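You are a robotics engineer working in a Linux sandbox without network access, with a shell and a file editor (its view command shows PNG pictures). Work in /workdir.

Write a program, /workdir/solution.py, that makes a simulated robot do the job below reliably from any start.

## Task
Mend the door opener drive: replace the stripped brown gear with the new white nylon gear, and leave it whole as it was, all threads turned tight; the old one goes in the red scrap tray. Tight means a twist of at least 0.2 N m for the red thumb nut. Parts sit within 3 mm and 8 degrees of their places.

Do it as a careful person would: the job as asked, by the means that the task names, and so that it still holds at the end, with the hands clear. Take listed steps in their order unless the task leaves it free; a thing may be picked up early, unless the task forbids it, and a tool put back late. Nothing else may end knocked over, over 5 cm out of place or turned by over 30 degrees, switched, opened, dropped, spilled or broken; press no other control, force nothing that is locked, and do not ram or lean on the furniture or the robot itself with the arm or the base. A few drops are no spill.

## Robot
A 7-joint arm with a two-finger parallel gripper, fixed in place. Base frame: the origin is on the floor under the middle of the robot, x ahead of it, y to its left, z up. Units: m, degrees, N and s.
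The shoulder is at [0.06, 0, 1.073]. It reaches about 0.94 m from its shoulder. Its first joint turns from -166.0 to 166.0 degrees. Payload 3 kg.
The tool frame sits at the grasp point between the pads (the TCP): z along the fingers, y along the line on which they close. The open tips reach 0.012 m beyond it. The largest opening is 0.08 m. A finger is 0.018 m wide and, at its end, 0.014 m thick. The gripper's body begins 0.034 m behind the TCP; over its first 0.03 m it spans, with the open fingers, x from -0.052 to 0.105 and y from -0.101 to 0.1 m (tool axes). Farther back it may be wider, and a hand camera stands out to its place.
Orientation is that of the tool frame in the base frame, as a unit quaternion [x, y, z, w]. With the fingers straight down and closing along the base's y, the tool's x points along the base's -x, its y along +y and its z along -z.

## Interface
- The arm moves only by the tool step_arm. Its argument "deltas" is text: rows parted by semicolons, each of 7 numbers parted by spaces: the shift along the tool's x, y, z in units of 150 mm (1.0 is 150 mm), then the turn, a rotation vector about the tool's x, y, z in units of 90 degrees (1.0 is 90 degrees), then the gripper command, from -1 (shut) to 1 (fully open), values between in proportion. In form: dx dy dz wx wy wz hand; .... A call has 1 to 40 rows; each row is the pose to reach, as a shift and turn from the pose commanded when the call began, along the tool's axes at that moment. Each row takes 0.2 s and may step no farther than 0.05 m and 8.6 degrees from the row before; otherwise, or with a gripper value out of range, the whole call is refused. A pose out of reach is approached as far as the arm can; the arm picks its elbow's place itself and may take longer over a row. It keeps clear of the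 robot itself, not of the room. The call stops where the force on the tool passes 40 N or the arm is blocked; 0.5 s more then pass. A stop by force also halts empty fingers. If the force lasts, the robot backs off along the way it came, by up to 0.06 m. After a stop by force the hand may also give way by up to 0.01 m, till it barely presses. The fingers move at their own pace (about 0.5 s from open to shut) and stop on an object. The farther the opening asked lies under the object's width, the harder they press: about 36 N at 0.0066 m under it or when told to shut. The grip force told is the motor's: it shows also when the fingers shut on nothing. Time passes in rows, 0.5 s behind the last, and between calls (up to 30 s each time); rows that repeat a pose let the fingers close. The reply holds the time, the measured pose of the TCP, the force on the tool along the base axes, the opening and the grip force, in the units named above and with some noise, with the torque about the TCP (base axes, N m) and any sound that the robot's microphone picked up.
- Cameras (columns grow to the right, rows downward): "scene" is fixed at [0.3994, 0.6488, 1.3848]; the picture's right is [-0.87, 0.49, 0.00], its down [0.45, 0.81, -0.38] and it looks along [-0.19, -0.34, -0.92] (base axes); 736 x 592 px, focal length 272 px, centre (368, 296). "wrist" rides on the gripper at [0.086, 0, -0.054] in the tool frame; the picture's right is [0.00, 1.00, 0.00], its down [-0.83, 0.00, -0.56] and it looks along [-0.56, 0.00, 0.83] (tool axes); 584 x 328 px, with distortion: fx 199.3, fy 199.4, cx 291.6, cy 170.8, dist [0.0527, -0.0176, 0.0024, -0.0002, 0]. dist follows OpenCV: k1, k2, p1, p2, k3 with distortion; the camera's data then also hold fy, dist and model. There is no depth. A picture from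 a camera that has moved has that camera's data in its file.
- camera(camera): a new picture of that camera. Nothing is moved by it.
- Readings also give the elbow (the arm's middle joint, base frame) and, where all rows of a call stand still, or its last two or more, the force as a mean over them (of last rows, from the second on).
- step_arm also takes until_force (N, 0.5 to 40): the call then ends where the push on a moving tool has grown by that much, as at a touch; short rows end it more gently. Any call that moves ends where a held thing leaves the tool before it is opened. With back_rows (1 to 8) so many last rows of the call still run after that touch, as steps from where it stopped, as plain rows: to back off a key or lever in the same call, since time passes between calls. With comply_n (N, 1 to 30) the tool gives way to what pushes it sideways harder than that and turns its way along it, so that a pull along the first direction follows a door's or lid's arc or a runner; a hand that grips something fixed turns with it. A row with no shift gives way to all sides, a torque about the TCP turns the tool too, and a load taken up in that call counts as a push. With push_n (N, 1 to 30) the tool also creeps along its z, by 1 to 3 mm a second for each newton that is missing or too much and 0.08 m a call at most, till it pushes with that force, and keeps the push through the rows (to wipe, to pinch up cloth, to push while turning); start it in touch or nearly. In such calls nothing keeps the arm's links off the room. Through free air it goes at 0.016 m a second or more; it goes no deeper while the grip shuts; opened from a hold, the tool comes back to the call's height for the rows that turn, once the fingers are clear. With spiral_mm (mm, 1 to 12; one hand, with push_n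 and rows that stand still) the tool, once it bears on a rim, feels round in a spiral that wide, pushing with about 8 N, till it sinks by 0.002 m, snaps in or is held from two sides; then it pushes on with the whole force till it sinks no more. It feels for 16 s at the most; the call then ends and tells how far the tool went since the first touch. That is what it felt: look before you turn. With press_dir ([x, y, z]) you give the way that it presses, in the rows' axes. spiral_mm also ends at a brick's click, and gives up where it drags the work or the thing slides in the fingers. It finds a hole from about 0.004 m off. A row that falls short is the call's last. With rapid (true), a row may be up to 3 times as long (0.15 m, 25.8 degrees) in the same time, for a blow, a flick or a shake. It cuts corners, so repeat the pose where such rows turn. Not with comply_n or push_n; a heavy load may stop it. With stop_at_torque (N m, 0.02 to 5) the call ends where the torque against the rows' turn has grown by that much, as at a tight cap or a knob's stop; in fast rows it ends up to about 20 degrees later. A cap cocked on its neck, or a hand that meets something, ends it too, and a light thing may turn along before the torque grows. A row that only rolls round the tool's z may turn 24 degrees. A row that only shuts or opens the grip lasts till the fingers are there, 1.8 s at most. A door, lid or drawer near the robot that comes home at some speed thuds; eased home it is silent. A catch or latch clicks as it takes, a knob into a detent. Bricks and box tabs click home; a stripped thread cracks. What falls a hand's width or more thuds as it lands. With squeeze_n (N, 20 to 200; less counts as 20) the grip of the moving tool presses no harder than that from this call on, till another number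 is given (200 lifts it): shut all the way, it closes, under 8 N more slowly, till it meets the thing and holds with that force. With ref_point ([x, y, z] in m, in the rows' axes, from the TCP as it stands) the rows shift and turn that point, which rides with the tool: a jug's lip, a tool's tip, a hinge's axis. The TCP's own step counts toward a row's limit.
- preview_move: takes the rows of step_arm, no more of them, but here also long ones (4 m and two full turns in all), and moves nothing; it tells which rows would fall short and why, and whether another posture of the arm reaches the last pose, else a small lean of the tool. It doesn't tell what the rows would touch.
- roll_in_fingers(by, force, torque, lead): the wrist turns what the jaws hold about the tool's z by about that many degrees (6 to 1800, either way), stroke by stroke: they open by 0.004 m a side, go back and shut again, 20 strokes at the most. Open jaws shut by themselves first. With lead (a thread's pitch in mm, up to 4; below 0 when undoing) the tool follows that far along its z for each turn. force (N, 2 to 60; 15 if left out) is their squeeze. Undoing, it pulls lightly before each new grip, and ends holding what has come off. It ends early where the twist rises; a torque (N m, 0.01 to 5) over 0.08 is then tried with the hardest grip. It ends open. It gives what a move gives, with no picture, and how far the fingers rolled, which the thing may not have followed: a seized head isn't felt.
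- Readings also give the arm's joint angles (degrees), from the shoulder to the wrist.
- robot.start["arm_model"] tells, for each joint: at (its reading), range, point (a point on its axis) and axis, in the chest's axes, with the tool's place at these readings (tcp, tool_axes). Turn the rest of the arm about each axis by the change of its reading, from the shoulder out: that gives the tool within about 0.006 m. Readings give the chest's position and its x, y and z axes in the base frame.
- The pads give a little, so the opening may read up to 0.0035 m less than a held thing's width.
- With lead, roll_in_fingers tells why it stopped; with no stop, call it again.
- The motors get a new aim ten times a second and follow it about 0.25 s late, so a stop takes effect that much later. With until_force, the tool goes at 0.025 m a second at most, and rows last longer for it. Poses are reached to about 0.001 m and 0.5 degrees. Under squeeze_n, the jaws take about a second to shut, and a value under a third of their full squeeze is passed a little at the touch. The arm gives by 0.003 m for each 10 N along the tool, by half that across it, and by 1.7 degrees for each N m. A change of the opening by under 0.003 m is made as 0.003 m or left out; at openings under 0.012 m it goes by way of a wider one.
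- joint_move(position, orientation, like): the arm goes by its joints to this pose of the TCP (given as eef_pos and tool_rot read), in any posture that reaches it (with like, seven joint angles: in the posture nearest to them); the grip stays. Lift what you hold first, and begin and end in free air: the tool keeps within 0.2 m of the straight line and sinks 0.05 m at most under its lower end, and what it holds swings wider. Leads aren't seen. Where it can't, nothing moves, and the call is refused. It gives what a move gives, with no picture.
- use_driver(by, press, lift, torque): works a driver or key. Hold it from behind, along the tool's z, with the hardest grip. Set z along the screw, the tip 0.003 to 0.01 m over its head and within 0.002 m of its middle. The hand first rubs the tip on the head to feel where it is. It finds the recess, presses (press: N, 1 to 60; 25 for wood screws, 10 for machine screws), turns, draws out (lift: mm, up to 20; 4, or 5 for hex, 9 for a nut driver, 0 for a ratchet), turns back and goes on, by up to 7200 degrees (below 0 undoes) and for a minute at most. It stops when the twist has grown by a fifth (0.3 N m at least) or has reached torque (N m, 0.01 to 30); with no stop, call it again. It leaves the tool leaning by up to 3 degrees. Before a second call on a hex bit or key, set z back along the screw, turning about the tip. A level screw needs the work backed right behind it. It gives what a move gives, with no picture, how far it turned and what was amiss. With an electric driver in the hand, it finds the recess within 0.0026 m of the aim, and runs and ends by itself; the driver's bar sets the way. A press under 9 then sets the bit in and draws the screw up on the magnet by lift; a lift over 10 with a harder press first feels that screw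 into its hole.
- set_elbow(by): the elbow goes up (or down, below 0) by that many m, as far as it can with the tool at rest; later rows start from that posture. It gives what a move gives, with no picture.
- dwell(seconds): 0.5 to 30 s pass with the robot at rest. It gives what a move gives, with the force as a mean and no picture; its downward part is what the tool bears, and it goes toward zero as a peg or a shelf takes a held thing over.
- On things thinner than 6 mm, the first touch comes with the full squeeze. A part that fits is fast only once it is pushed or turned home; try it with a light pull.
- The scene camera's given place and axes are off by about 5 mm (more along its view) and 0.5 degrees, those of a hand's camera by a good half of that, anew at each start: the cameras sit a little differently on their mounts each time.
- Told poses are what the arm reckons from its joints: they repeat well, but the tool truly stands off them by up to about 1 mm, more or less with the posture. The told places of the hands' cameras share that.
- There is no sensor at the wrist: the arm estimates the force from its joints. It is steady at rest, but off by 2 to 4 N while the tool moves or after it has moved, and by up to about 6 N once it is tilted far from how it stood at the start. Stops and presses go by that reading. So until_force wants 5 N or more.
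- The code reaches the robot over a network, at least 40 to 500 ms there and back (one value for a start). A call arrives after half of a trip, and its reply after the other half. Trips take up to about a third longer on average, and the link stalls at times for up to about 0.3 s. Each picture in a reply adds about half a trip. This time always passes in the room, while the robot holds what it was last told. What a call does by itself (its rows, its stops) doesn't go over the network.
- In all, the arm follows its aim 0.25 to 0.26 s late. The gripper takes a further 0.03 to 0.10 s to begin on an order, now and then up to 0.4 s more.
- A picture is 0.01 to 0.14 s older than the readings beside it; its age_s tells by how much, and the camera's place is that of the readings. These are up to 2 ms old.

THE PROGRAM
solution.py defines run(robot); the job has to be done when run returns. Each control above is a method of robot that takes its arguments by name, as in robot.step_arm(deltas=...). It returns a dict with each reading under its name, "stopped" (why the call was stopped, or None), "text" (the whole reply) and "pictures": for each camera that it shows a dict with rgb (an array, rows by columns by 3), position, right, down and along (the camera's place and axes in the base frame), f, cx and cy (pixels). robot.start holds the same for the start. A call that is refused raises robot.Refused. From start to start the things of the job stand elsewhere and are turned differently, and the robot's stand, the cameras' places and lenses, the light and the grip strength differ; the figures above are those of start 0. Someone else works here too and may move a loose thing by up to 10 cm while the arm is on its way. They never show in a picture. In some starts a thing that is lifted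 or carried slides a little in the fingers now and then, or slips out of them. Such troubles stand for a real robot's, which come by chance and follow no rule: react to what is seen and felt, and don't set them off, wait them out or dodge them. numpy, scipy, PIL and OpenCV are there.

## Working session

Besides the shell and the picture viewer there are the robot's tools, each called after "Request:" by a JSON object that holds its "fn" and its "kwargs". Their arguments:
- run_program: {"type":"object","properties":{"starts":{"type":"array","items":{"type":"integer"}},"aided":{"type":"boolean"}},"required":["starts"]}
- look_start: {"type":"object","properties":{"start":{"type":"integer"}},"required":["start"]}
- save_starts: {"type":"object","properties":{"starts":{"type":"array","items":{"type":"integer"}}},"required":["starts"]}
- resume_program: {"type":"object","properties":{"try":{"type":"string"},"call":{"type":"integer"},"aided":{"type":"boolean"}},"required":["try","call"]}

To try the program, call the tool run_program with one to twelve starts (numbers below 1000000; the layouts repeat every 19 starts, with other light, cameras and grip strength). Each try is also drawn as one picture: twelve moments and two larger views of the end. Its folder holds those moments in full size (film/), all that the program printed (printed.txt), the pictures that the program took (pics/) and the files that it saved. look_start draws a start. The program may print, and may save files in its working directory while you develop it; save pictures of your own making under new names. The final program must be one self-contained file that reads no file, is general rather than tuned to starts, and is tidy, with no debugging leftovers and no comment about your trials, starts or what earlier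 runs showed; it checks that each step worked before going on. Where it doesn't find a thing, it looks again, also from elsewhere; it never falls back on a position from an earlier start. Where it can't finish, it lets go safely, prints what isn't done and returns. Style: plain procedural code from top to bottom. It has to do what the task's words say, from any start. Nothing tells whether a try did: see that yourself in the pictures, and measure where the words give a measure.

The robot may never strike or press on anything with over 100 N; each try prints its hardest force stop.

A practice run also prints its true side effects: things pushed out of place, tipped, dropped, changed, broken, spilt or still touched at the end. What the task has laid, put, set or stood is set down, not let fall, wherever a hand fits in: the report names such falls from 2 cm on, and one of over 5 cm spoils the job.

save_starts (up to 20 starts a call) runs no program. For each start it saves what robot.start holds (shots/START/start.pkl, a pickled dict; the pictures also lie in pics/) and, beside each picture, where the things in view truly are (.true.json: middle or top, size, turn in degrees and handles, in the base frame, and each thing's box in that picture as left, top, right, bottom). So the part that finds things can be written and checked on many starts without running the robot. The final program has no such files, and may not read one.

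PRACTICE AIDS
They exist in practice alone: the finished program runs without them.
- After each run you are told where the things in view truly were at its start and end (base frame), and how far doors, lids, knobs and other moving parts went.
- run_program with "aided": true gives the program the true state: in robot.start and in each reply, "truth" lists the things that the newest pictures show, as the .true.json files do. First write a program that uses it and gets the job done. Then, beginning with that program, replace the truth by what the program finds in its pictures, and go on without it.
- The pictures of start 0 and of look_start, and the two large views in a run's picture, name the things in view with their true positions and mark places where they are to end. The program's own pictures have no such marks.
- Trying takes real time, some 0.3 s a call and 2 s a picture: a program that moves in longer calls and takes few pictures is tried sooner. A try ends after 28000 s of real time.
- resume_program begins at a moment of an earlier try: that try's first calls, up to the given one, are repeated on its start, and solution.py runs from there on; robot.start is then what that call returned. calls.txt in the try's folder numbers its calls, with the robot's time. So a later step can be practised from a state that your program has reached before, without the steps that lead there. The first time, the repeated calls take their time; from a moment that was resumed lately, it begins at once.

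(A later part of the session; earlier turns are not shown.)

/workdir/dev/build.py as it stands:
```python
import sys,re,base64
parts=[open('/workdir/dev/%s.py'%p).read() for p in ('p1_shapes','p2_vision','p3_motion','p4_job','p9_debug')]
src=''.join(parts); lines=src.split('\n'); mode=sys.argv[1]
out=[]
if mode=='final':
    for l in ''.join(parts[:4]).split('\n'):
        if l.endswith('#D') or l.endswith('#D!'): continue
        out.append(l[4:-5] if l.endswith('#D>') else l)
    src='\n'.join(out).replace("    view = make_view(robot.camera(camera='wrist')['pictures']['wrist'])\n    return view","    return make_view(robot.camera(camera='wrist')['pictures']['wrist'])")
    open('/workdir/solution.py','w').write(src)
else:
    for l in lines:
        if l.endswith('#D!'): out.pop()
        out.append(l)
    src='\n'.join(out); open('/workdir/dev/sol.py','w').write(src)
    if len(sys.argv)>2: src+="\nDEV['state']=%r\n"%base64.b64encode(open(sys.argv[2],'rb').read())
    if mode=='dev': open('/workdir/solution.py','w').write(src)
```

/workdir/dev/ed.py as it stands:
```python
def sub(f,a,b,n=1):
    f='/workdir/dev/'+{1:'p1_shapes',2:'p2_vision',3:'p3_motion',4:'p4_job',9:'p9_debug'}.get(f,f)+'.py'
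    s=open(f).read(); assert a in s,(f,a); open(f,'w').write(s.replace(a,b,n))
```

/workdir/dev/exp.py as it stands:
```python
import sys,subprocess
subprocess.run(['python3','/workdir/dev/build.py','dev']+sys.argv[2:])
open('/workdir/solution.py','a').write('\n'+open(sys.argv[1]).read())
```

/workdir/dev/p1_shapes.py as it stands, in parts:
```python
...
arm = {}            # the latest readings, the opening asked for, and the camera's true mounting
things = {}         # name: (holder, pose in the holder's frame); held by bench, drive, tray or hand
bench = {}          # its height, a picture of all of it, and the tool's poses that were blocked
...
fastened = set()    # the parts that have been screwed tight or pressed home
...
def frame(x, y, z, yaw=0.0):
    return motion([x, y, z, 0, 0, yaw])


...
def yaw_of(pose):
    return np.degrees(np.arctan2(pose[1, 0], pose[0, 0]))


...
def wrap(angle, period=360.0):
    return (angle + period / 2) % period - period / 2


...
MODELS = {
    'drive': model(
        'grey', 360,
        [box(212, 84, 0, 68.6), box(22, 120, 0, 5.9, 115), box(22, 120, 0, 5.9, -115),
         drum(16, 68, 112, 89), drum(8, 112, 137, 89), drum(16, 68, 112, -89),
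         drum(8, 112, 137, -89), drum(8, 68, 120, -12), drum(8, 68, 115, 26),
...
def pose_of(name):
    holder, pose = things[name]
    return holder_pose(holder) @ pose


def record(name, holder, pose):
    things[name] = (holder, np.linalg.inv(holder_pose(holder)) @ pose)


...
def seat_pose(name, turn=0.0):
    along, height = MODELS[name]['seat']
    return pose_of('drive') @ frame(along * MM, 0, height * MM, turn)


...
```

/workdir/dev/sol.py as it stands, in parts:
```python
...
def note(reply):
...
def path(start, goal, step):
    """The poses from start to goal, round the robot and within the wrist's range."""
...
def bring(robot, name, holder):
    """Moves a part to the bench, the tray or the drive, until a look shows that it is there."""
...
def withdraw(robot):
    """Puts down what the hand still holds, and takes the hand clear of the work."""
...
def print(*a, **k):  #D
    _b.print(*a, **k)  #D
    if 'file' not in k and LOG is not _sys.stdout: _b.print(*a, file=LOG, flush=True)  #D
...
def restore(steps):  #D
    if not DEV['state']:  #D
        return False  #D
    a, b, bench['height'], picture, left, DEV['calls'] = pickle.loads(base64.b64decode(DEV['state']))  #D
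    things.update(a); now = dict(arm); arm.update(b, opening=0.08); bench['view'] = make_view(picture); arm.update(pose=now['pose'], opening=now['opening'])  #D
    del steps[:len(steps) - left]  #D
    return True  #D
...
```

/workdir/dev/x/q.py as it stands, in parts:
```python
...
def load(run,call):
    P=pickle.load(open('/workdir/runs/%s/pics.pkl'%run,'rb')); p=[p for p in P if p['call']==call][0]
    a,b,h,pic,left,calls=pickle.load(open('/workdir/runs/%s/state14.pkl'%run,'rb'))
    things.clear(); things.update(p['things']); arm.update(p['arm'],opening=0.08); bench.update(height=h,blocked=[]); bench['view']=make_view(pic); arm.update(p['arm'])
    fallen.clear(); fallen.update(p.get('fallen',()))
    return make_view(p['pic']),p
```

View /tmp/b.png

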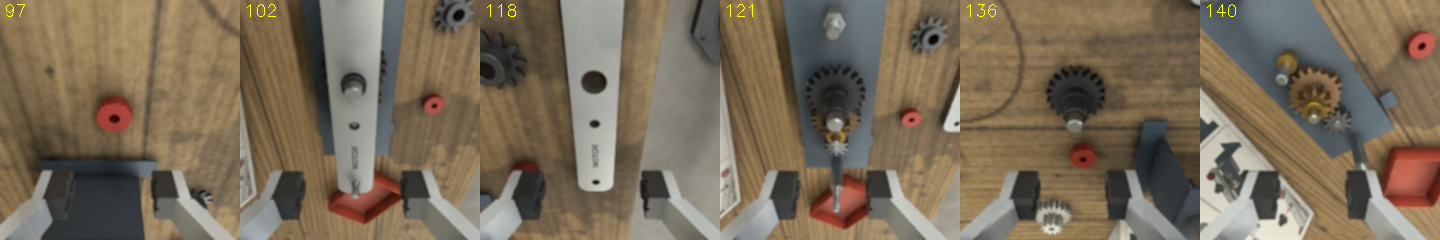

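```bash
cd /workdir && cat > /tmp/e.py <<'EOF'
import sys; sys.path.insert(0,'/workdir/dev')
from ed import sub
sub(4,"""        things.pop(name, None)
        for guess in hunt""","""        for guess in hunt""")
sub(4,"""    height = (pose_of(name) - seat_pose(name))[2, 3]
    return height < 0.002""","""    if name == 'sprocket' and abs(wrap(yaw_of(things[name][1]), MODELS[name]['pitch'])) > 7:
        return False
    height = (pose_of(name) - seat_pose(name))[2, 3]
    return height < 0.002""")
EOF
python3 /tmp/e.py && python3 dev/build.py lib && python3 dev/fake.py 1 2>&1 | tail -2; grep -h "inspect sprocket drive" runs/03[01]_*/log.txt | sed 's/.*\[\(.*\)\] edges.*/\1/' | awk '{print $6}' | sort -n | tr '\n' ' '; sed -n '/^def in_place/,/^def bring/p' dev/p4_job.py
```

```text
The drive is mended and the old gear is in the scrap tray.
1 t 425 calls 254 cpu 8
-2.54 -1.35 -0.66 -0.64 -0.56 -0.48 -0.47 -0.33 -0.2 -0.2 -0.19 -0.18 -0.16 -0.14 -0.11 -0.09 -0.08 -0.03 -0.02 0.02 0.03 0.06 0.07 0.12 0.17 0.22 0.23 0.27 0.51 0.67 1.99 2.05 2.22 2.35 2.37 2.53 2.79 3.18 3.85 3.89 3.95 3.98 4.01 4.05 5.89 def in_place(name, holder):
    if things[name][0] != holder or name in fallen:
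        return False
    if holder != 'drive':
        return True
    if name == 'sprocket' and abs(wrap(yaw_of(things[name][1]), MODELS[name]['pitch'])) > 7:
        return False
    height = (pose_of(name) - seat_pose(name))[2, 3]
    return height < 0.002 and (name in fastened or 'rest' not in MODELS[name])


def bring(robot, name, holder):
```

```bash
cd /workdir && cat > dev/x/e10.py <<'EOF'
def run(robot):
    arm.update(mount=np.eye(4), jaws=0.044, snapped=False)
    bench.update(height=0.74, blocked=[])
    note(robot.start); restore([0] * 14)
    for k in range(4):
        fastened.clear()
        bring(robot, 'sprocket', 'drive')
        print('round', k, wrap(yaw_of(things['sprocket'][1]), MODELS['sprocket']['pitch']))
    record('tray', 'bench', frame(0.05, -0.05, 0) @ pose_of('tray'))
    bring(robot, 'brown gear', 'tray')
    print('tray', pose_of('tray')[:3, 3] * 1000, things['brown gear'][0])
    withdraw(robot)
EOF
python3 dev/exp.py dev/x/e10.py runs/033_start74/state1.pkl
```

```text
(no output)
```

Request:
{"fn": "resume_program", "kwargs": {"try": "033_start74", "call": 321, "aided": true}}

```text
start 74: the program ran to its end; ended at 1346 s after 104 calls; force stops 0; side effects: none; picture: runs/039_start74/film.png
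truly, at the start (base frame, m): white nylon gear middle [0.731, 0.337, 0.754], turned 149.0 degrees; output gear middle [0.55, 0.555, 0.854], turned -35.0 degrees; gear bridge middle [0.528, 0.569, 0.858], turned -35.0 degrees; red thumb nut middle [0.455, 0.62, 0.873], turned -35.0 degrees; red thumb nut middle [0.601, 0.519, 0.873], turned -35.0 degrees; drive sprocket middle [0.55, 0.554, 0.879], turned -35.0 degrees; stripped brown gear middle [0.518, 0.576, 0.826], turned -35.0 degrees; scrap tray top [0.297, 0.783, 0.744], turned -39.0 degrees
truly, at the end (base frame, m): white nylon gear middle [0.518, 0.574, 0.826], turned -146.0 degrees; output gear middle [0.549, 0.552, 0.854], turned -14.0 degrees; gear bridge middle [0.528, 0.568, 0.858], turned -36.0 degrees; red thumb nut middle [0.455, 0.619, 0.873], turned -172.0 degrees; red thumb nut middle [0.6, 0.516, 0.873], turned 141.0 degrees; drive sprocket middle [0.549, 0.552, 0.879], turned -31.0 degrees; stripped brown gear middle [0.294, 0.777, 0.758], turned -63.0 degrees; scrap tray top [0.297, 0.783, 0.744], turned -39.0 degrees; motor pinion middle [0.487, 0.597, 0.819], turned to 0.0 degrees (shut 0.0, open 360.0)
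truly, parts that move: motor pinion turns from 0 (shut) to 360 (open) degrees: 0 at the start, 0 to 0 on the way, 0 at the end
round 0 2.9252727969573193
Trying again: the sprocket slid in the fingers.
round 1 0.3757706958907683
round 2 2.483664392517472
round 3 4.619941412605204
tray [297.7  782.14 738.22] tray
```

```bash
cd /workdir && python3 dev/build.py final && python3 -c "import solution" && awk 'length>100' solution.py; cp solution.py dev/final_v2.py; diff dev/final_v1.py solution.py
```

```text
1103d1102
<         things.pop(name, None)
1407a1407,1408
>     if name == 'sprocket' and abs(wrap(yaw_of(things[name][1]), MODELS[name]['pitch'])) > 7:
>         return False
```

Request:
{"fn": "run_program", "kwargs": {"starts": [119,120,121,122,123,124,125,126,127,128,129,130]}}

```text
start 119: the program ran to its end; ended at 1121 s after 331 calls; force stops 0; side effects: none; picture: runs/040_start119/film.png
truly, at the start (base frame, m): white nylon gear middle [0.73, 0.398, 0.754], turned -47.0 degrees; output gear middle [0.546, 0.462, 0.854], turned -47.0 degrees; gear bridge middle [0.528, 0.481, 0.858], turned -47.0 degrees; red thumb nut middle [0.468, 0.546, 0.873], turned -47.0 degrees; red thumb nut middle [0.589, 0.416, 0.873], turned -47.0 degrees; drive sprocket middle [0.546, 0.461, 0.879], turned -47.0 degrees; stripped brown gear middle [0.52, 0.489, 0.826], turned -47.0 degrees; scrap tray top [0.396, 0.672, 0.744], turned -78.0 degrees; motor pinion middle [0.494, 0.517, 0.819], turned to 0.0 degrees (shut 0.0, open 360.0); door opener drive middle [0.528, 0.481, 0.809], turned -47.0 degrees
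truly, at the end (base frame, m): white nylon gear middle [0.52, 0.489, 0.826], turned 25.0 degrees; output gear middle [0.546, 0.461, 0.854], turned -65.0 degrees; gear bridge middle [0.528, 0.48, 0.858], turned -48.0 degrees; red thumb nut middle [0.468, 0.546, 0.873], turned -152.0 degrees; red thumb nut middle [0.589, 0.415, 0.873], turned 165.0 degrees; drive sprocket middle [0.546, 0.461, 0.879], turned -48.0 degrees; stripped brown gear middle [0.4, 0.655, 0.758], turned -73.0 degrees; scrap tray top [0.396, 0.672, 0.744], turned -78.0 degrees; motor pinion middle [0.494, 0.517, 0.819], turned to -0.0 degrees (shut 0.0, open 360.0); door opener drive middle [0.528, 0.48, 0.809], turned -47.0 degrees
truly, parts that move: motor pinion turns from 0 (shut) to 360 (open) degrees: 0 at the start, 0 to 0 on the way, -0 at the end
Trying again: the output gear slipped.
The drive is mended and the old gear is in the scrap tray.

start 120: the program ran to its end; ended at 1288 s after 332 calls; force stops 0; side effects: none; picture: runs/040_start120/film.png
truly, at the start (base frame, m): white nylon gear middle [0.709, 0.339, 0.754], turned 28.0 degrees; output gear middle [0.6, 0.461, 0.854], turned -52.0 degrees; gear bridge middle [0.584, 0.481, 0.858], turned -52.0 degrees; red thumb nut middle [0.529, 0.551, 0.873], turned -52.0 degrees; red thumb nut middle [0.638, 0.411, 0.873], turned -52.0 degrees; drive sprocket middle [0.6, 0.46, 0.879], turned -52.0 degrees; stripped brown gear middle [0.576, 0.491, 0.826], turned -52.0 degrees; scrap tray top [0.397, 0.655, 0.744], turned -36.0 degrees
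truly, at the end (base frame, m): white nylon gear middle [0.576, 0.49, 0.826], turned 20.0 degrees; output gear middle [0.599, 0.46, 0.854], turned -52.0 degrees; gear bridge middle [0.583, 0.481, 0.858], turned -53.0 degrees; red thumb nut middle [0.529, 0.551, 0.873], turned -172.0 degrees; red thumb nut middle [0.638, 0.41, 0.873], turned 165.0 degrees; drive sprocket middle [0.599, 0.46, 0.879], turned -51.0 degrees; stripped brown gear middle [0.394, 0.65, 0.758], turned -59.0 degrees; scrap tray top [0.397, 0.655, 0.744], turned -36.0 degrees; motor pinion middle [0.553, 0.52, 0.819], turned to 0.0 degrees (shut 0.0, open 360.0)
truly, parts that move: motor pinion turns from 0 (shut) to 360 (open) degrees: 0 at the start, 0 to 0 on the way, 0 at the end
The drive is mended and the old gear is in the scrap tray.

start 121: the program ran to its end; ended at 1139 s after 340 calls; force stops 0; side effects: none; picture: runs/040_start121/film.png
truly, at the start (base frame, m): white nylon gear middle [0.603, -0.203, 0.754], turned -90.0 degrees; output gear middle [0.623, 0.07, 0.854], turned -76.0 degrees; gear bridge middle [0.617, 0.095, 0.858], turned -76.0 degrees; red thumb nut middle [0.595, 0.181, 0.873], turned -76.0 degrees; red thumb nut middle [0.639, 0.009, 0.873], turned -76.0 degrees; drive sprocket middle [0.623, 0.069, 0.879], turned -76.0 degrees; stripped brown gear middle [0.614, 0.107, 0.826], turned -76.0 degrees; scrap tray top [0.53, 0.399, 0.744], turned -43.0 degrees; red scrap tray middle [0.53, 0.399, 0.755], turned -43.0 degrees; motor pinion middle [0.605, 0.143, 0.819], turned to 0.0 degrees (shut 0.0, open 360.0)
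truly, at the end (base frame, m): white nylon gear middle [0.613, 0.106, 0.826], turned -4.0 degrees; output gear middle [0.623, 0.07, 0.854], turned -75.0 degrees; gear bridge middle [0.616, 0.095, 0.858], turned -76.0 degrees; red thumb nut middle [0.595, 0.181, 0.873], turned 175.0 degrees; red thumb nut middle [0.638, 0.009, 0.873], turned 139.0 degrees; drive sprocket middle [0.623, 0.07, 0.879], turned -74.0 degrees; stripped brown gear middle [0.536, 0.404, 0.758], turned -82.0 degrees; scrap tray top [0.53, 0.399, 0.744], turned -43.0 degrees; motor pinion middle [0.604, 0.144, 0.819], turned to -0.0 degrees (shut 0.0, open 360.0); red scrap tray middle [0.53, 0.399, 0.755], turned -43.0 degrees; door opener drive middle [0.616, 0.095, 0.809], turned -76.0 degrees
truly, parts that move: motor pinion turns from 0 (shut) to 360 (open) degrees: 0 at the start, 0 to 0 on the way, -0 at the end
The drive is mended and the old gear is in the scrap tray.

start 122: the program ran to its end; ended at 54 s after 24 calls; force stops 0; side effects: none; picture: runs/040_start122/film.png
truly, at the start (base frame, m): white nylon gear middle [0.625, 0.223, 0.754], turned 63.0 degrees; output gear middle [0.66, 0.411, 0.854], turned -53.0 degrees; gear bridge middle [0.644, 0.432, 0.858], turned -53.0 degrees; thrust collar middle [0.637, 0.442, 0.846], turned -53.0 degrees; red thumb nut middle [0.591, 0.503, 0.873], turned -53.0 degrees; red thumb nut middle [0.697, 0.361, 0.873], turned -53.0 degrees; drive sprocket middle [0.66, 0.411, 0.879], turned -53.0 degrees; stripped brown gear middle [0.637, 0.442, 0.826], turned -53.0 degrees; scrap tray top [0.48, 0.656, 0.744], turned -57.0 degrees
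truly, at the end (base frame, m): white nylon gear middle [0.625, 0.223, 0.754], turned 63.0 degrees; output gear middle [0.66, 0.411, 0.854], turned -53.0 degrees; gear bridge middle [0.644, 0.432, 0.858], turned -53.0 degrees; red thumb nut middle [0.591, 0.503, 0.873], turned -53.0 degrees; red thumb nut middle [0.697, 0.361, 0.873], turned -53.0 degrees; drive sprocket middle [0.66, 0.411, 0.879], turned -53.0 degrees; stripped brown gear middle [0.637, 0.442, 0.826], turned -53.0 degrees; scrap tray top [0.48, 0.656, 0.744], turned -57.0 degrees
truly, parts that move: motor pinion turns from 0 (shut) to 360 (open) degrees: 0 at the start, 0 to 0 on the way, 0 at the end
Stopped: the arm did not reach its aim.
Still to do or check: sprocket to the bench, motor-side nut to the bench, output-side nut to the bench, bridge to the bench, output gear to the bench, collar to the bench, brown gear to the tray, white gear to the drive, collar to the drive, output gear to the drive, bridge to the drive, output-side nut to the drive, motor-side nut to the drive, sprocket to the drive, brown gear to the tray.

start 123: the program ran to its end; ended at 1130 s after 329 calls; force stops 0; side effects: none; picture: runs/040_start123/film.png
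truly, at the start (base frame, m): white nylon gear middle [0.588, 0.451, 0.754], turned 124.0 degrees; output gear middle [0.395, 0.494, 0.854], turned -32.0 degrees; gear bridge middle [0.373, 0.508, 0.858], turned -32.0 degrees; red thumb nut middle [0.297, 0.555, 0.873], turned -32.0 degrees; red thumb nut middle [0.448, 0.461, 0.873], turned -32.0 degrees; drive sprocket middle [0.395, 0.494, 0.879], turned -32.0 degrees; stripped brown gear middle [0.362, 0.514, 0.826], turned -32.0 degrees; scrap tray top [0.134, 0.676, 0.744], turned -55.0 degrees; motor pinion middle [0.33, 0.534, 0.819], turned to 0.0 degrees (shut 0.0, open 360.0); door opener drive middle [0.373, 0.508, 0.809], turned -32.0 degrees
truly, at the end (base frame, m): white nylon gear middle [0.362, 0.514, 0.826], turned -140.0 degrees; output gear middle [0.394, 0.494, 0.854], turned -31.0 degrees; gear bridge middle [0.373, 0.508, 0.858], turned -32.0 degrees; red thumb nut middle [0.297, 0.555, 0.873], turned -141.0 degrees; red thumb nut middle [0.448, 0.461, 0.873], turned -175.0 degrees; drive sprocket middle [0.395, 0.494, 0.879], turned -29.0 degrees; stripped brown gear middle [0.147, 0.66, 0.758], turned -49.0 degrees; scrap tray top [0.134, 0.676, 0.744], turned -55.0 degrees; motor pinion middle [0.33, 0.534, 0.819], turned to 0.0 degrees (shut 0.0, open 360.0); door opener drive middle [0.372, 0.508, 0.809], turned -32.0 degrees; red scrap tray middle [0.134, 0.676, 0.755], turned -55.0 degrees
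truly, parts that move: motor pinion turns from 0 (shut) to 360 (open) degrees: 0 at the start, 0 to 0 on the way, 0 at the end
The drive is mended and the old gear is in the scrap tray.

start 124: the program ran to its end; ended at 1168 s after 343 calls; force stops 1, the hardest at 40 N; side effects: none; picture: runs/040_start124/film.png
truly, at the start (base frame, m): white nylon gear middle [0.699, 0.317, 0.754], turned -163.0 degrees; output gear middle [0.595, 0.458, 0.854], turned -41.0 degrees; gear bridge middle [0.576, 0.475, 0.858], turned -41.0 degrees; red thumb nut middle [0.509, 0.534, 0.873], turned -41.0 degrees; red thumb nut middle [0.643, 0.417, 0.873], turned -41.0 degrees; drive sprocket middle [0.596, 0.458, 0.879], turned -41.0 degrees; stripped brown gear middle [0.567, 0.483, 0.826], turned -41.0 degrees; scrap tray top [0.322, 0.613, 0.744], turned -54.0 degrees; motor pinion middle [0.538, 0.508, 0.819], turned to 0.0 degrees (shut 0.0, open 360.0); door opener drive middle [0.576, 0.475, 0.809], turned -41.0 degrees
truly, at the end (base frame, m): white nylon gear middle [0.567, 0.483, 0.826], turned -150.0 degrees; output gear middle [0.595, 0.458, 0.854], turned -41.0 degrees; gear bridge middle [0.576, 0.475, 0.858], turned -42.0 degrees; red thumb nut middle [0.509, 0.534, 0.873], turned -164.0 degrees; red thumb nut middle [0.642, 0.416, 0.873], turned 149.0 degrees; drive sprocket middle [0.595, 0.457, 0.879], turned -40.0 degrees; stripped brown gear middle [0.323, 0.616, 0.758], turned -63.0 degrees; scrap tray top [0.322, 0.613, 0.744], turned -54.0 degrees; red scrap tray middle [0.322, 0.613, 0.755], turned -54.0 degrees; motor pinion middle [0.538, 0.508, 0.819], turned to 0.0 degrees (shut 0.0, open 360.0)
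truly, parts that move: motor pinion turns from 0 (shut) to 360 (open) degrees: 0 at the start, 0 to 0 on the way, 0 at the end
The drive is mended and the old gear is in the scrap tray.

start 125: the program ran to its end; ended at 1193 s after 328 calls; force stops 0; side effects: none; picture: runs/040_start125/film.png
truly, at the start (base frame, m): white nylon gear middle [0.641, 0.442, 0.754], turned 159.0 degrees; output gear middle [0.467, 0.539, 0.854], turned -39.0 degrees; gear bridge middle [0.447, 0.555, 0.858], turned -39.0 degrees; red thumb nut middle [0.377, 0.61, 0.873], turned -39.0 degrees; red thumb nut middle [0.516, 0.499, 0.873], turned -39.0 degrees; drive sprocket middle [0.467, 0.538, 0.879], turned -39.0 degrees; stripped brown gear middle [0.437, 0.562, 0.826], turned -39.0 degrees; scrap tray top [0.226, 0.689, 0.744], turned -28.0 degrees; motor pinion middle [0.407, 0.586, 0.819], turned to 0.0 degrees (shut 0.0, open 360.0); red scrap tray middle [0.226, 0.689, 0.755], turned -28.0 degrees; door opener drive middle [0.447, 0.555, 0.809], turned -39.0 degrees
truly, at the end (base frame, m): white nylon gear middle [0.437, 0.562, 0.826], turned -147.0 degrees; output gear middle [0.466, 0.538, 0.854], turned -39.0 degrees; gear bridge middle [0.446, 0.555, 0.858], turned -39.0 degrees; red thumb nut middle [0.377, 0.61, 0.873], turned -149.0 degrees; red thumb nut middle [0.516, 0.499, 0.873], turned 177.0 degrees; drive sprocket middle [0.467, 0.538, 0.879], turned -41.0 degrees; stripped brown gear middle [0.23, 0.697, 0.758], turned -52.0 degrees; scrap tray top [0.226, 0.689, 0.744], turned -28.0 degrees; motor pinion middle [0.407, 0.586, 0.819], turned to 0.0 degrees (shut 0.0, open 360.0); door opener drive middle [0.446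, 0.554, 0.809], turned -39.0 degrees; red scrap tray middle [0.226, 0.689, 0.755], turned -28.0 degrees
truly, parts that move: motor pinion turns from 0 (shut) to 360 (open) degrees: 0 at the start, 0 to 0 on the way, 0 at the end
The drive is mended and the old gear is in the scrap tray.

start 126: the program ran to its end; ended at 1194 s after 332 calls; force stops 0; side effects: none; picture: runs/040_start126/film.png
truly, at the start (base frame, m): white nylon gear middle [0.791, 0.202, 0.754], turned -112.0 degrees; output gear middle [0.685, 0.345, 0.854], turned -52.0 degrees; gear bridge middle [0.669, 0.365, 0.858], turned -52.0 degrees; red thumb nut middle [0.614, 0.435, 0.873], turned -52.0 degrees; red thumb nut middle [0.724, 0.295, 0.873], turned -52.0 degrees; drive sprocket middle [0.686, 0.345, 0.879], turned -52.0 degrees; stripped brown gear middle [0.662, 0.375, 0.826], turned -52.0 degrees; scrap tray top [0.572, 0.588, 0.744], turned -86.0 degrees
truly, at the end (base frame, m): white nylon gear middle [0.662, 0.375, 0.826], turned -124.0 degrees; output gear middle [0.685, 0.345, 0.854], turned -52.0 degrees; gear bridge middle [0.669, 0.365, 0.858], turned -52.0 degrees; red thumb nut middle [0.614, 0.435, 0.873], turned 162.0 degrees; red thumb nut middle [0.724, 0.295, 0.873], turned 138.0 degrees; drive sprocket middle [0.685, 0.344, 0.879], turned -49.0 degrees; stripped brown gear middle [0.576, 0.571, 0.758], turned -80.0 degrees; scrap tray top [0.572, 0.588, 0.744], turned -86.0 degrees; motor pinion middle [0.638, 0.405, 0.819], turned to -0.0 degrees (shut 0.0, open 360.0); door opener drive middle [0.669, 0.365, 0.809], turned -52.0 degrees
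truly, parts that move: motor pinion turns from 0 (shut) to 360 (open) degrees: 0 at the start, 0 to 0 on the way, -0 at the end
The drive is mended and the old gear is in the scrap tray.

start 127: the program ran to its end; ended at 1191 s after 343 calls; force stops 0; side effects: none; picture: runs/040_start127/film.png
truly, at the start (base frame, m): white nylon gear middle [0.906, 0.138, 0.754], turned -31.0 degrees; output gear middle [0.667, 0.292, 0.854], turned -56.0 degrees; gear bridge middle [0.652, 0.313, 0.858], turned -56.0 degrees; red thumb nut middle [0.602, 0.387, 0.873], turned -56.0 degrees; red thumb nut middle [0.702, 0.24, 0.873], turned -56.0 degrees; drive sprocket middle [0.667, 0.291, 0.879], turned -56.0 degrees; stripped brown gear middle [0.645, 0.323, 0.826], turned -56.0 degrees; scrap tray top [0.515, 0.551, 0.744], turned -54.0 degrees
truly, at the end (base frame, m): white nylon gear middle [0.645, 0.322, 0.826], turned 52.0 degrees; output gear middle [0.666, 0.291, 0.854], turned -56.0 degrees; gear bridge middle [0.652, 0.313, 0.858], turned -56.0 degrees; red thumb nut middle [0.602, 0.386, 0.873], turned -179.0 degrees; red thumb nut middle [0.702, 0.239, 0.873], turned 136.0 degrees; drive sprocket middle [0.666, 0.291, 0.879], turned -54.0 degrees; stripped brown gear middle [0.523, 0.556, 0.758], turned -78.0 degrees; scrap tray top [0.515, 0.551, 0.744], turned -54.0 degrees; motor pinion middle [0.624, 0.354, 0.819], turned to 0.0 degrees (shut 0.0, open 360.0); door opener drive middle [0.652, 0.313, 0.809], turned -56.0 degrees; red scrap tray middle [0.515, 0.551, 0.755], turned -54.0 degrees
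truly, parts that move: motor pinion turns from 0 (shut) to 360 (open) degrees: 0 at the start, 0 to 0 on the way, 0 at the end
The drive is mended and the old gear is in the scrap tray.

start 128: the program ran to its end; ended at 1200 s after 342 calls; force stops 0; side effects: none; picture: runs/040_start128/film.png
truly, at the start (base frame, m): white nylon gear middle [0.562, 0.217, 0.754], turned -42.0 degrees; output gear middle [0.479, 0.431, 0.854], turned -45.0 degrees; gear bridge middle [0.46, 0.45, 0.858], turned -45.0 degrees; red thumb nut middle [0.398, 0.513, 0.873], turned -45.0 degrees; red thumb nut middle [0.523, 0.387, 0.873], turned -45.0 degrees; drive sprocket middle [0.479, 0.431, 0.879], turned -45.0 degrees; stripped brown gear middle [0.452, 0.458, 0.826], turned -45.0 degrees; scrap tray top [0.207, 0.552, 0.744], turned -36.0 degrees
truly, at the end (base frame, m): white nylon gear middle [0.451, 0.458, 0.826], turned 27.0 degrees; output gear middle [0.477, 0.43, 0.854], turned 116.0 degrees; gear bridge middle [0.46, 0.449, 0.858], turned -46.0 degrees; red thumb nut middle [0.397, 0.513, 0.873], turned -150.0 degrees; red thumb nut middle [0.522, 0.385, 0.873], turned -168.0 degrees; drive sprocket middle [0.478, 0.43, 0.879], turned -44.0 degrees; stripped brown gear middle [0.208, 0.553, 0.758], turned -46.0 degrees; scrap tray top [0.207, 0.552, 0.744], turned -36.0 degrees; red scrap tray middle [0.207, 0.552, 0.755], turned -36.0 degrees; motor pinion middle [0.425, 0.485, 0.819], turned to 0.0 degrees (shut 0.0, open 360.0); door opener drive middle [0.46, 0.449, 0.809], turned -46.0 degrees
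truly, parts that move: motor pinion turns from 0 (shut) to 360 (open) degrees: 0 at the start, 0 to 0 on the way, 0 at the end
The drive is mended and the old gear is in the scrap tray.

start 129: the program ran to its end; ended at 1241 s after 338 calls; force stops 0; side effects: none; picture: runs/040_start129/film.png
truly, at the start (base frame, m): white nylon gear middle [0.667, 0.42, 0.754], turned 5.0 degrees; output gear middle [0.473, 0.52, 0.854], turned -33.0 degrees; gear bridge middle [0.452, 0.534, 0.858], turned -33.0 degrees; red thumb nut middle [0.377, 0.582, 0.873], turned -33.0 degrees; red thumb nut middle [0.526, 0.486, 0.873], turned -33.0 degrees; drive sprocket middle [0.474, 0.52, 0.879], turned -33.0 degrees; stripped brown gear middle [0.441, 0.54, 0.826], turned -33.0 degrees; scrap tray top [0.26, 0.675, 0.744], turned -21.0 degrees
truly, at the end (base frame, m): white nylon gear middle [0.441, 0.54, 0.826], turned 75.0 degrees; output gear middle [0.472, 0.518, 0.854], turned -33.0 degrees; gear bridge middle [0.451, 0.533, 0.858], turned -33.0 degrees; red thumb nut middle [0.376, 0.582, 0.873], turned -156.0 degrees; red thumb nut middle [0.525, 0.484, 0.873], turned -180.0 degrees; drive sprocket middle [0.473, 0.518, 0.879], turned -29.0 degrees; stripped brown gear middle [0.258, 0.667, 0.758], turned -45.0 degrees; scrap tray top [0.26, 0.675, 0.744], turned -21.0 degrees; motor pinion middle [0.409, 0.56, 0.819], turned to -0.0 degrees (shut 0.0, open 360.0); door opener drive middle [0.451, 0.533, 0.809], turned -33.0 degrees; red scrap tray middle [0.26, 0.675, 0.755], turned -21.0 degrees
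truly, parts that move: motor pinion turns from 0 (shut) to 360 (open) degrees: 0 at the start, 0 to 0 on the way, -0 at the end
The drive is mended and the old gear is in the scrap tray.

start 130: the program ran to its end; ended at 1149 s after 347 calls; force stops 0; side effects: none; picture: runs/040_start130/film.png
truly, at the start (base frame, m): white nylon gear middle [0.883, 0.266, 0.754], turned 113.0 degrees; output gear middle [0.651, 0.334, 0.854], turned -59.0 degrees; gear bridge middle [0.638, 0.356, 0.858], turned -59.0 degrees; red thumb nut middle [0.592, 0.432, 0.873], turned -59.0 degrees; red thumb nut middle [0.684, 0.28, 0.873], turned -59.0 degrees; drive sprocket middle [0.651, 0.334, 0.879], turned -59.0 degrees; stripped brown gear middle [0.631, 0.366, 0.826], turned -59.0 degrees; scrap tray top [0.461, 0.533, 0.744], turned -81.0 degrees; motor pinion middle [0.612, 0.399, 0.819], turned to 0.0 degrees (shut 0.0, open 360.0); door opener drive middle [0.638, 0.356, 0.809], turned -59.0 degrees; red scrap tray middle [0.461, 0.533, 0.755], turned -81.0 degrees
truly, at the end (base frame, m): white nylon gear middle [0.631, 0.366, 0.826], turned 157.0 degrees; output gear middle [0.65, 0.334, 0.854], turned -59.0 degrees; gear bridge middle [0.637, 0.356, 0.858], turned -59.0 degrees; red thumb nut middle [0.591, 0.432, 0.873], turned 177.0 degrees; red thumb nut middle [0.683, 0.28, 0.873], turned 160.0 degrees; drive sprocket middle [0.65, 0.333, 0.879], turned -57.0 degrees; stripped brown gear middle [0.467, 0.513, 0.758], turned -75.0 degrees; scrap tray top [0.461, 0.533, 0.744], turned -81.0 degrees; motor pinion middle [0.611, 0.399, 0.819], turned to 0.0 degrees (shut 0.0, open 360.0); red scrap tray middle [0.461, 0.533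, 0.755], turned -81.0 degrees; door opener drive middle [0.637, 0.356, 0.809], turned -59.0 degrees
truly, parts that move: motor pinion turns from 0 (shut) to 360 (open) degrees: 0 at the start, 0 to 0 on the way, 0 at the end
The drive is mended and the old gear is in the scrap tray.
```

```bash
cd /workdir && cat runs/040_start122/calls.txt | tr '\n' ';'; python3 - <<'EOF'
import glob,cv2,numpy as np,json
T=[]
for f in sorted(glob.glob('runs/040_start122/pics/*_wrist.png')):
    im=cv2.imread(f); cv2.putText(im,f.split('/')[-1][:3],(4,16),0,0.55,(0,255,255),1); T.append(im)
while len(T)%2: T.append(T[0]*0)
cv2.imwrite('/tmp/a.png',np.vstack([np.hstack(T[i:i+2]) for i in range(0,len(T),2)]))
EOF
```

```text
1 0.1 s camera;2 1.4 s step_arm;3 1.5 s camera;4 4.3 s step_arm;5 4.3 s camera;6 8.7 s step_arm;7 8.7 s camera;8 13.6 s step_arm;9 15.6 s step_arm;10 15.7 s camera;11 20.8 s step_arm;12 24.5 s step_arm;13 24.5 s camera;14 29.5 s step_arm;15 34.2 s step_arm;16 35.4 s step_arm;17 35.5 s camera;18 40.6 s step_arm;19 45.4 s step_arm;20 50.2 s step_arm;21 51.0 s step_arm;22 51.8 s step_arm;23 52.8 s step_arm;24 53.7 s step_arm;
```

View /tmp/a.png

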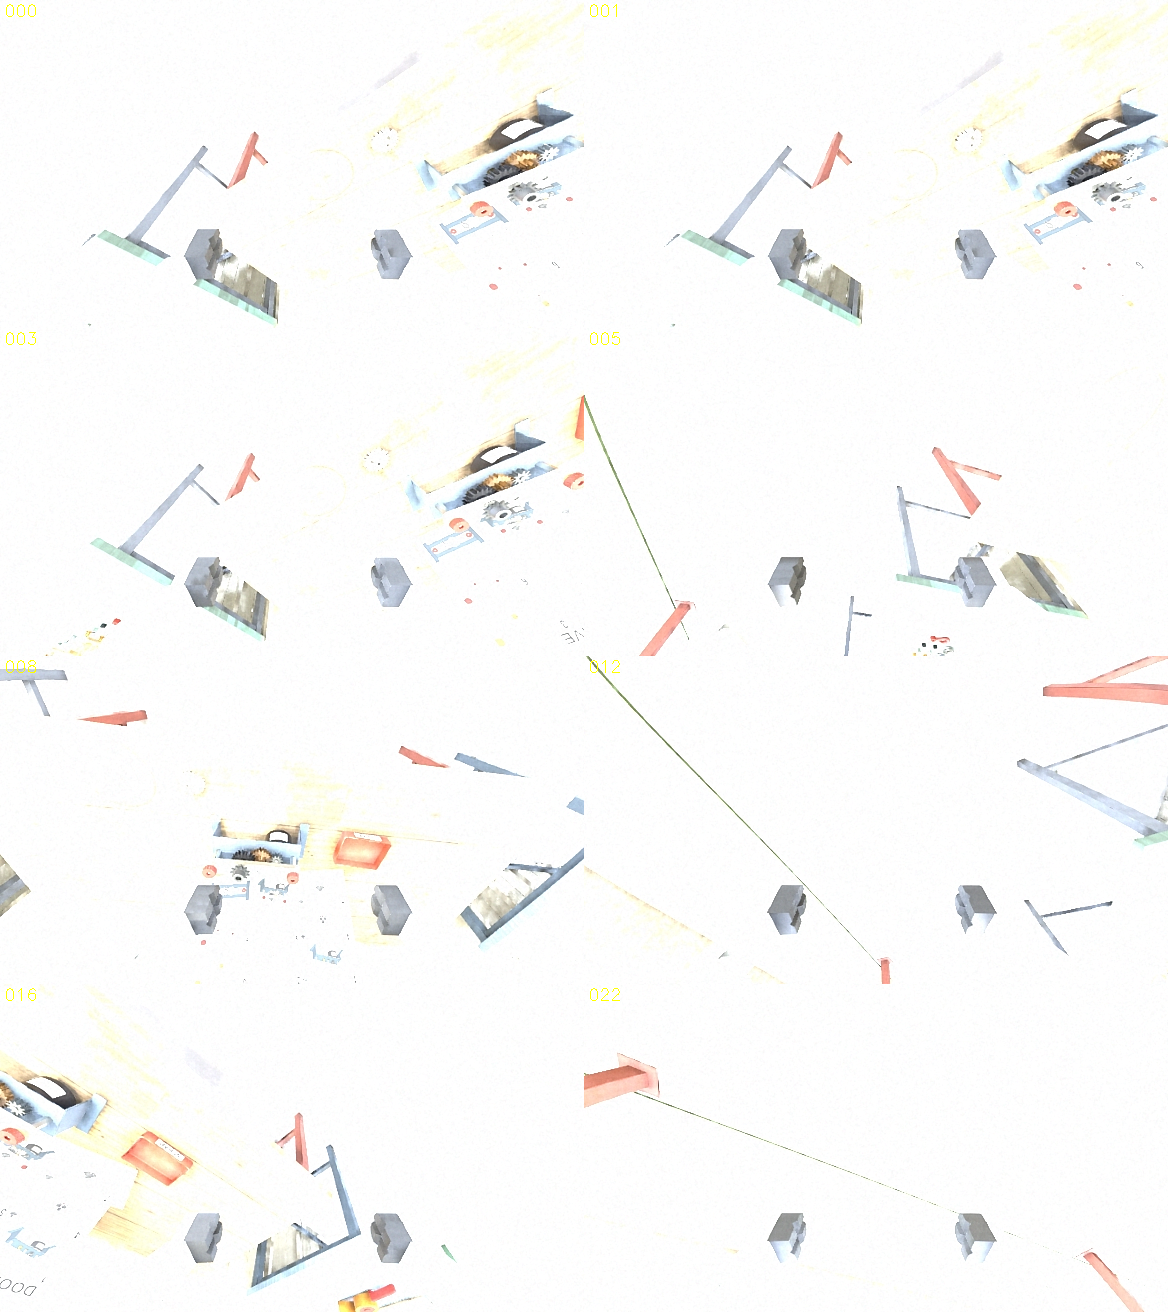

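View /workdir/runs/040_start122/film.png

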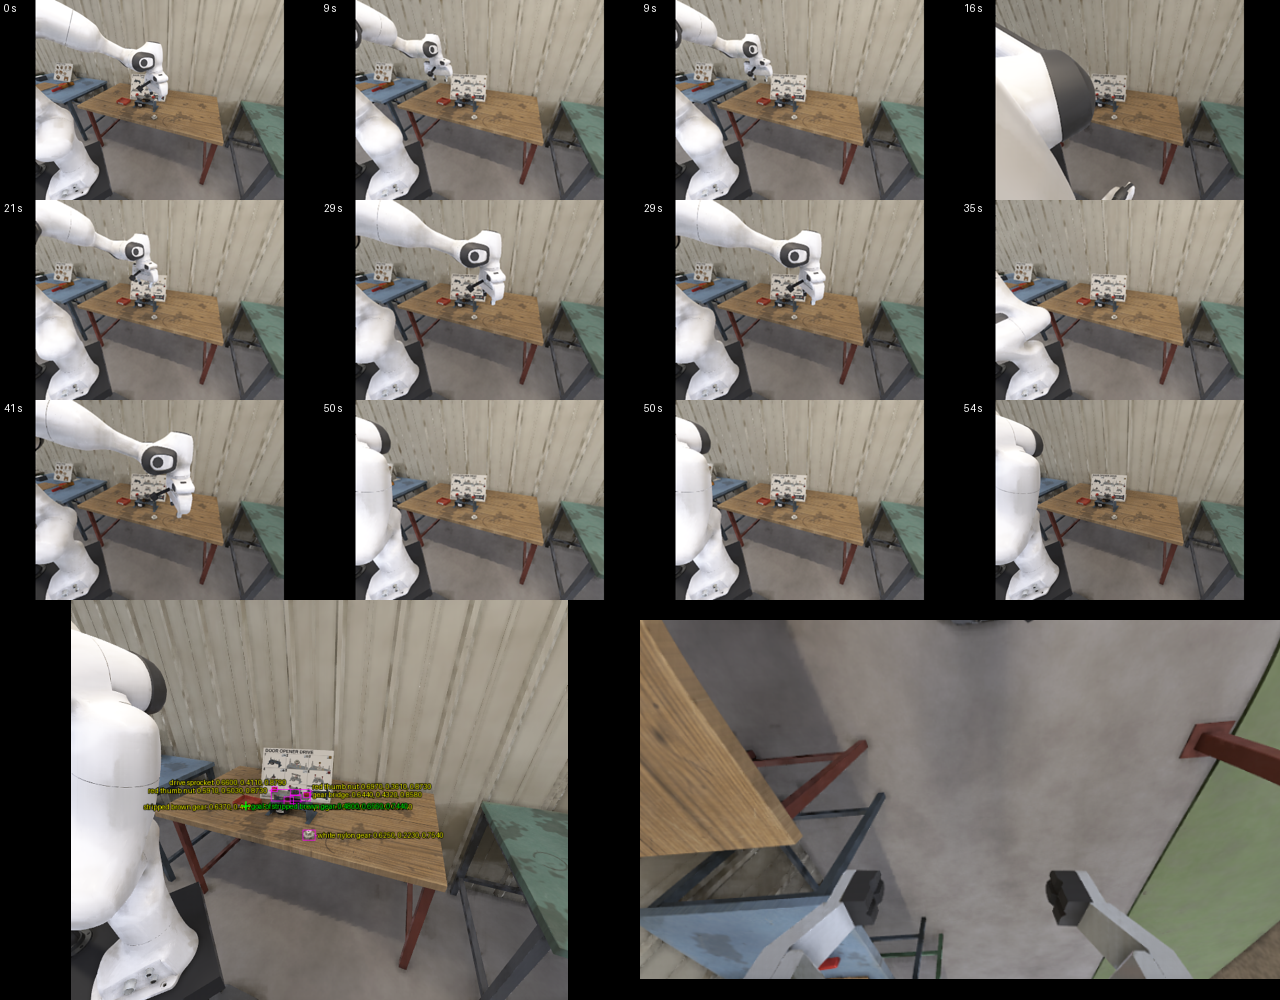

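```bash
cd /workdir && cat runs/040_start122/pics/001_wrist.json; echo; cat > dev/x/expo.py <<'EOF'
import glob,cv2,numpy as np,re
seen={}
for f in glob.glob('runs/*/pics/000_wrist.png')+glob.glob('shots/*/pics/000_wrist.png'):
    s=int(re.search(r'(?:start|shots/)(\d+)',f)[1])
    if s in seen: continue
    w=cv2.imread(f); c=cv2.imread(f.replace('wrist','scene'))
    if c is None: continue
    seen[s]=(w.mean(),(w>=250).mean(),c.mean(),(c>=250).mean())
o=sorted(seen,key=lambda s:seen[s][0]); print(len(o))
for s in o[:4]+o[-6:]: print(s,np.round(seen[s],2))
o=sorted(seen,key=lambda s:seen[s][2]); print('scene')
for s in o[:3]+o[-4:]: print(s,np.round(seen[s],2))
EOF
python3 dev/x/expo.py; ls shots | wc -l
```

```text
{"position": [0.4382, 0.0282, 1.1368], "right": [0.002, 1.0, -0.0004], "down": [0.8267, -0.0015, 0.5627], "along": [0.5627, -0.0014, -0.8267], "f": 199.3, "cx": 291.6, "cy": 170.8, "fy": 199.4, "dist": [0.0527, -0.0176, 0.0024, -0.0002, 0], "model": "radial", "age_s": 0.053}
99
112 [ 84.46   0.   110.71   0.  ]
15 [ 85.71   0.   111.19   0.  ]
116 [ 90.16   0.   101.55   0.  ]
83 [9.146e+01 0.000e+00 1.236e+02 3.000e-02]
48 [1.3905e+02 1.0000e-02 1.1236e+02 0.0000e+00]
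17 [1.4065e+02 0.0000e+00 1.3943e+02 2.0000e-02]
86 [1.4265e+02 0.0000e+00 1.3812e+02 3.0000e-02]
110 [147.24   0.   120.05   0.  ]
19 [149.39   0.   130.89   0.  ]
122 [2.4786e+02 8.9000e-01 1.3922e+02 4.0000e-02]
scene
125 [93.47  0.   88.44  0.  ]
0 [98.96  0.   95.84  0.  ]
58 [115.31   0.    97.25   0.  ]
29 [1.2826e+02 0.0000e+00 1.4028e+02 1.0000e-02]
111 [1.3130e+02 0.0000e+00 1.4085e+02 4.0000e-02]
117 [1.2921e+02 0.0000e+00 1.4837e+02 6.0000e-02]
31 [1.286e+02 0.000e+00 1.538e+02 6.000e-02]
19
```

Request:
{"fn": "save_starts", "kwargs": {"starts": [122]}}

```text
shots/122: start.pkl, pics/000_scene.true.json, pics/000_wrist.true.json
```

```bash
cd /workdir && python3 - <<'EOF'
import cv2,pickle
w=cv2.imread('shots/122/pics/000_wrist.png'); print(w.mean(),(w>=250).mean())
s=pickle.load(open('shots/122/start.pkl','rb')); print({k:p['rgb'].mean() for k,p in s['pictures'].items()}); print(s['eef_pos'],s['joint angles'])
EOF
```

```text
247.859759577904 0.8894225414856888
{'scene': np.float64(139.2202081497258), 'wrist': np.float64(247.859759577904)}
[0.5249, 0.0286, 1.083] [2.5, -14.5, 1.0, 132.8, 0.3, 61.8, 3.3]
```

Request:
{"fn": "save_starts", "kwargs": {"starts": [5000,5001,5002,5003,5004,5005,5006,5007,5008,5009,5010,5011,5012,5013,5014,5015,5016,5017,5018,5019]}}

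```text
shots/5000: start.pkl, pics/000_scene.true.json, pics/000_wrist.true.json
shots/5001: start.pkl, pics/000_scene.true.json, pics/000_wrist.true.json
shots/5002: start.pkl, pics/000_scene.true.json, pics/000_wrist.true.json
shots/5003: start.pkl, pics/000_scene.true.json, pics/000_wrist.true.json
shots/5004: start.pkl, pics/000_scene.true.json, pics/000_wrist.true.json
shots/5005: start.pkl, pics/000_scene.true.json, pics/000_wrist.true.json
shots/5006: start.pkl, pics/000_scene.true.json, pics/000_wrist.true.json
shots/5007: start.pkl, pics/000_scene.true.json, pics/000_wrist.true.json
shots/5008: start.pkl, pics/000_scene.true.json, pics/000_wrist.true.json
shots/5009: start.pkl, pics/000_scene.true.json, pics/000_wrist.true.json
shots/5010: start.pkl, pics/000_scene.true.json, pics/000_wrist.true.json
shots/5011: start.pkl, pics/000_scene.true.json, pics/000_wrist.true.json
shots/5012: start.pkl, pics/000_scene.true.json, pics/000_wrist.true.json
shots/5013: start.pkl, pics/000_scene.true.json, pics/000_wrist.true.json
shots/5014: start.pkl, pics/000_scene.true.json, pics/000_wrist.true.json
shots/5015: start.pkl, pics/000_scene.true.json, pics/000_wrist.true.json
shots/5016: start.pkl, pics/000_scene.true.json, pics/000_wrist.true.json
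shots/5017: start.pkl, pics/000_scene.true.json, pics/000_wrist.true.json
shots/5018: start.pkl, pics/000_scene.true.json, pics/000_wrist.true.json
shots/5019: start.pkl, pics/000_scene.true.json, pics/000_wrist.true.json
```

Request:
{"fn": "save_starts", "kwargs": {"starts": [5024,5043,5062,5081,5100,5119,5138,5157,5176,5195,5214,5233,5252,5271,5290,5309,5328,5347,5366,5385]}}

```text
shots/5024: start.pkl, pics/000_scene.true.json, pics/000_wrist.true.json
shots/5043: start.pkl, pics/000_scene.true.json, pics/000_wrist.true.json
shots/5062: start.pkl, pics/000_scene.true.json, pics/000_wrist.true.json
shots/5081: start.pkl, pics/000_scene.true.json, pics/000_wrist.true.json
shots/5100: start.pkl, pics/000_scene.true.json, pics/000_wrist.true.json
shots/5119: start.pkl, pics/000_scene.true.json, pics/000_wrist.true.json
shots/5138: start.pkl, pics/000_scene.true.json, pics/000_wrist.true.json
shots/5157: start.pkl, pics/000_scene.true.json, pics/000_wrist.true.json
shots/5176: start.pkl, pics/000_scene.true.json, pics/000_wrist.true.json
shots/5195: start.pkl, pics/000_scene.true.json, pics/000_wrist.true.json
shots/5214: start.pkl, pics/000_scene.true.json, pics/000_wrist.true.json
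shots/5233: start.pkl, pics/000_scene.true.json, pics/000_wrist.true.json
shots/5252: start.pkl, pics/000_scene.true.json, pics/000_wrist.true.json
shots/5271: start.pkl, pics/000_scene.true.json, pics/000_wrist.true.json
shots/5290: start.pkl, pics/000_scene.true.json, pics/000_wrist.true.json
shots/5309: start.pkl, pics/000_scene.true.json, pics/000_wrist.true.json
shots/5328: start.pkl, pics/000_scene.true.json, pics/000_wrist.true.json
shots/5347: start.pkl, pics/000_scene.true.json, pics/000_wrist.true.json
shots/5366: start.pkl, pics/000_scene.true.json, pics/000_wrist.true.json
shots/5385: start.pkl, pics/000_scene.true.json, pics/000_wrist.true.json
```

```bash
cd /workdir; python3 dev/x/expo.py
```

```text
139
112 [ 84.46   0.   110.71   0.  ]
15 [ 85.71   0.   111.19   0.  ]
116 [ 90.16   0.   101.55   0.  ]
83 [9.146e+01 0.000e+00 1.236e+02 3.000e-02]
5347 [1.4120e+02 0.0000e+00 1.6396e+02 9.0000e-02]
86 [1.4265e+02 0.0000e+00 1.3812e+02 3.0000e-02]
5009 [1.4373e+02 1.0000e-02 1.4056e+02 2.0000e-02]
110 [147.24   0.   120.05   0.  ]
19 [149.39   0.   130.89   0.  ]
122 [2.4786e+02 8.9000e-01 1.3922e+02 4.0000e-02]
scene
125 [93.47  0.   88.44  0.  ]
5004 [96.53  0.   95.18  0.  ]
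0 [98.96  0.   95.84  0.  ]
5138 [1.0721e+02 0.0000e+00 1.4647e+02 3.0000e-02]
117 [1.2921e+02 0.0000e+00 1.4837e+02 6.0000e-02]
31 [1.286e+02 0.000e+00 1.538e+02 6.000e-02]
5347 [1.4120e+02 0.0000e+00 1.6396e+02 9.0000e-02]
```

```bash
cd /workdir && tail -32 runs/040_start124/calls.txt | tr '\n' ';'; python3 dev/build.py dev
```

```text
312 1118.0 s step_arm;313 1120.0 s step_arm;314 1120.1 s camera;315 1121.7 s step_arm;316 1123.7 s step_arm;317 1123.8 s camera;318 1127.0 s step_arm;319 1129.5 s step_arm;320 1131.0 s step_arm;321 1131.1 s camera;322 1132.8 s step_arm;323 1134.6 s step_arm;324 1136.0 s step_arm;325 1136.1 s camera;326 1137.3 s step_arm;327 1138.8 s step_arm;328 1142.2 s step_arm;329 1146.1 s step_arm;330 1151.0 s step_arm;331 1152.9 s step_arm;332 1154.4 s step_arm;333 1155.4 s step_arm;334 1155.5 s camera;335 1157.3 s step_arm;336 1160.1 s step_arm;337 1160.2 s camera;338 1161.9 s step_arm;339 1163.2 s step_arm;340 1163.3 s camera;341 1164.5 s step_arm;342 1165.5 s step_arm;343 1168.2 s step_arm;
```

Request:
{"fn": "run_program", "kwargs": {"starts": [124], "aided": true}}

```text
start 124: the program ran to its end; ended at 1135 s after 327 calls; force stops 1, the hardest at 56 N; side effects: none; picture: runs/044_start124/film.png
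truly, at the start (base frame, m): white nylon gear middle [0.699, 0.317, 0.754], turned -163.0 degrees; output gear middle [0.595, 0.458, 0.854], turned -41.0 degrees; gear bridge middle [0.576, 0.475, 0.858], turned -41.0 degrees; red thumb nut middle [0.509, 0.534, 0.873], turned -41.0 degrees; red thumb nut middle [0.643, 0.417, 0.873], turned -41.0 degrees; drive sprocket middle [0.596, 0.458, 0.879], turned -41.0 degrees; stripped brown gear middle [0.567, 0.483, 0.826], turned -41.0 degrees; scrap tray top [0.322, 0.613, 0.744], turned -54.0 degrees; motor pinion middle [0.538, 0.508, 0.819], turned to 0.0 degrees (shut 0.0, open 360.0); door opener drive middle [0.576, 0.475, 0.809], turned -41.0 degrees
truly, at the end (base frame, m): white nylon gear middle [0.566, 0.482, 0.826], turned -150.0 degrees; output gear middle [0.595, 0.457, 0.854], turned -41.0 degrees; gear bridge middle [0.575, 0.474, 0.858], turned -42.0 degrees; red thumb nut middle [0.509, 0.533, 0.873], turned -173.0 degrees; red thumb nut middle [0.642, 0.415, 0.873], turned 148.0 degrees; drive sprocket middle [0.595, 0.456, 0.879], turned -40.0 degrees; stripped brown gear middle [0.322, 0.616, 0.758], turned -63.0 degrees; scrap tray top [0.322, 0.613, 0.744], turned -54.0 degrees; red scrap tray middle [0.322, 0.613, 0.755], turned -54.0 degrees; motor pinion middle [0.538, 0.507, 0.819], turned to 0.0 degrees (shut 0.0, open 360.0)
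truly, parts that move: motor pinion turns from 0 (shut) to 360 (open) degrees: 0 at the start, 0 to 0 on the way, 0 at the end
The drive is mended and the old gear is in the scrap tray.
```

```bash
cd /workdir && python3 dev/build.py final; grep -B3 -A2 "passed its limit" runs/041_start124/log.txt | cut -c1-300; grep snug runs/041_start124/log.txt
```

```text
grep: runs/041_start124/log.txt: No such file or directory
grep: runs/041_start124/log.txt: No such file or directory
```

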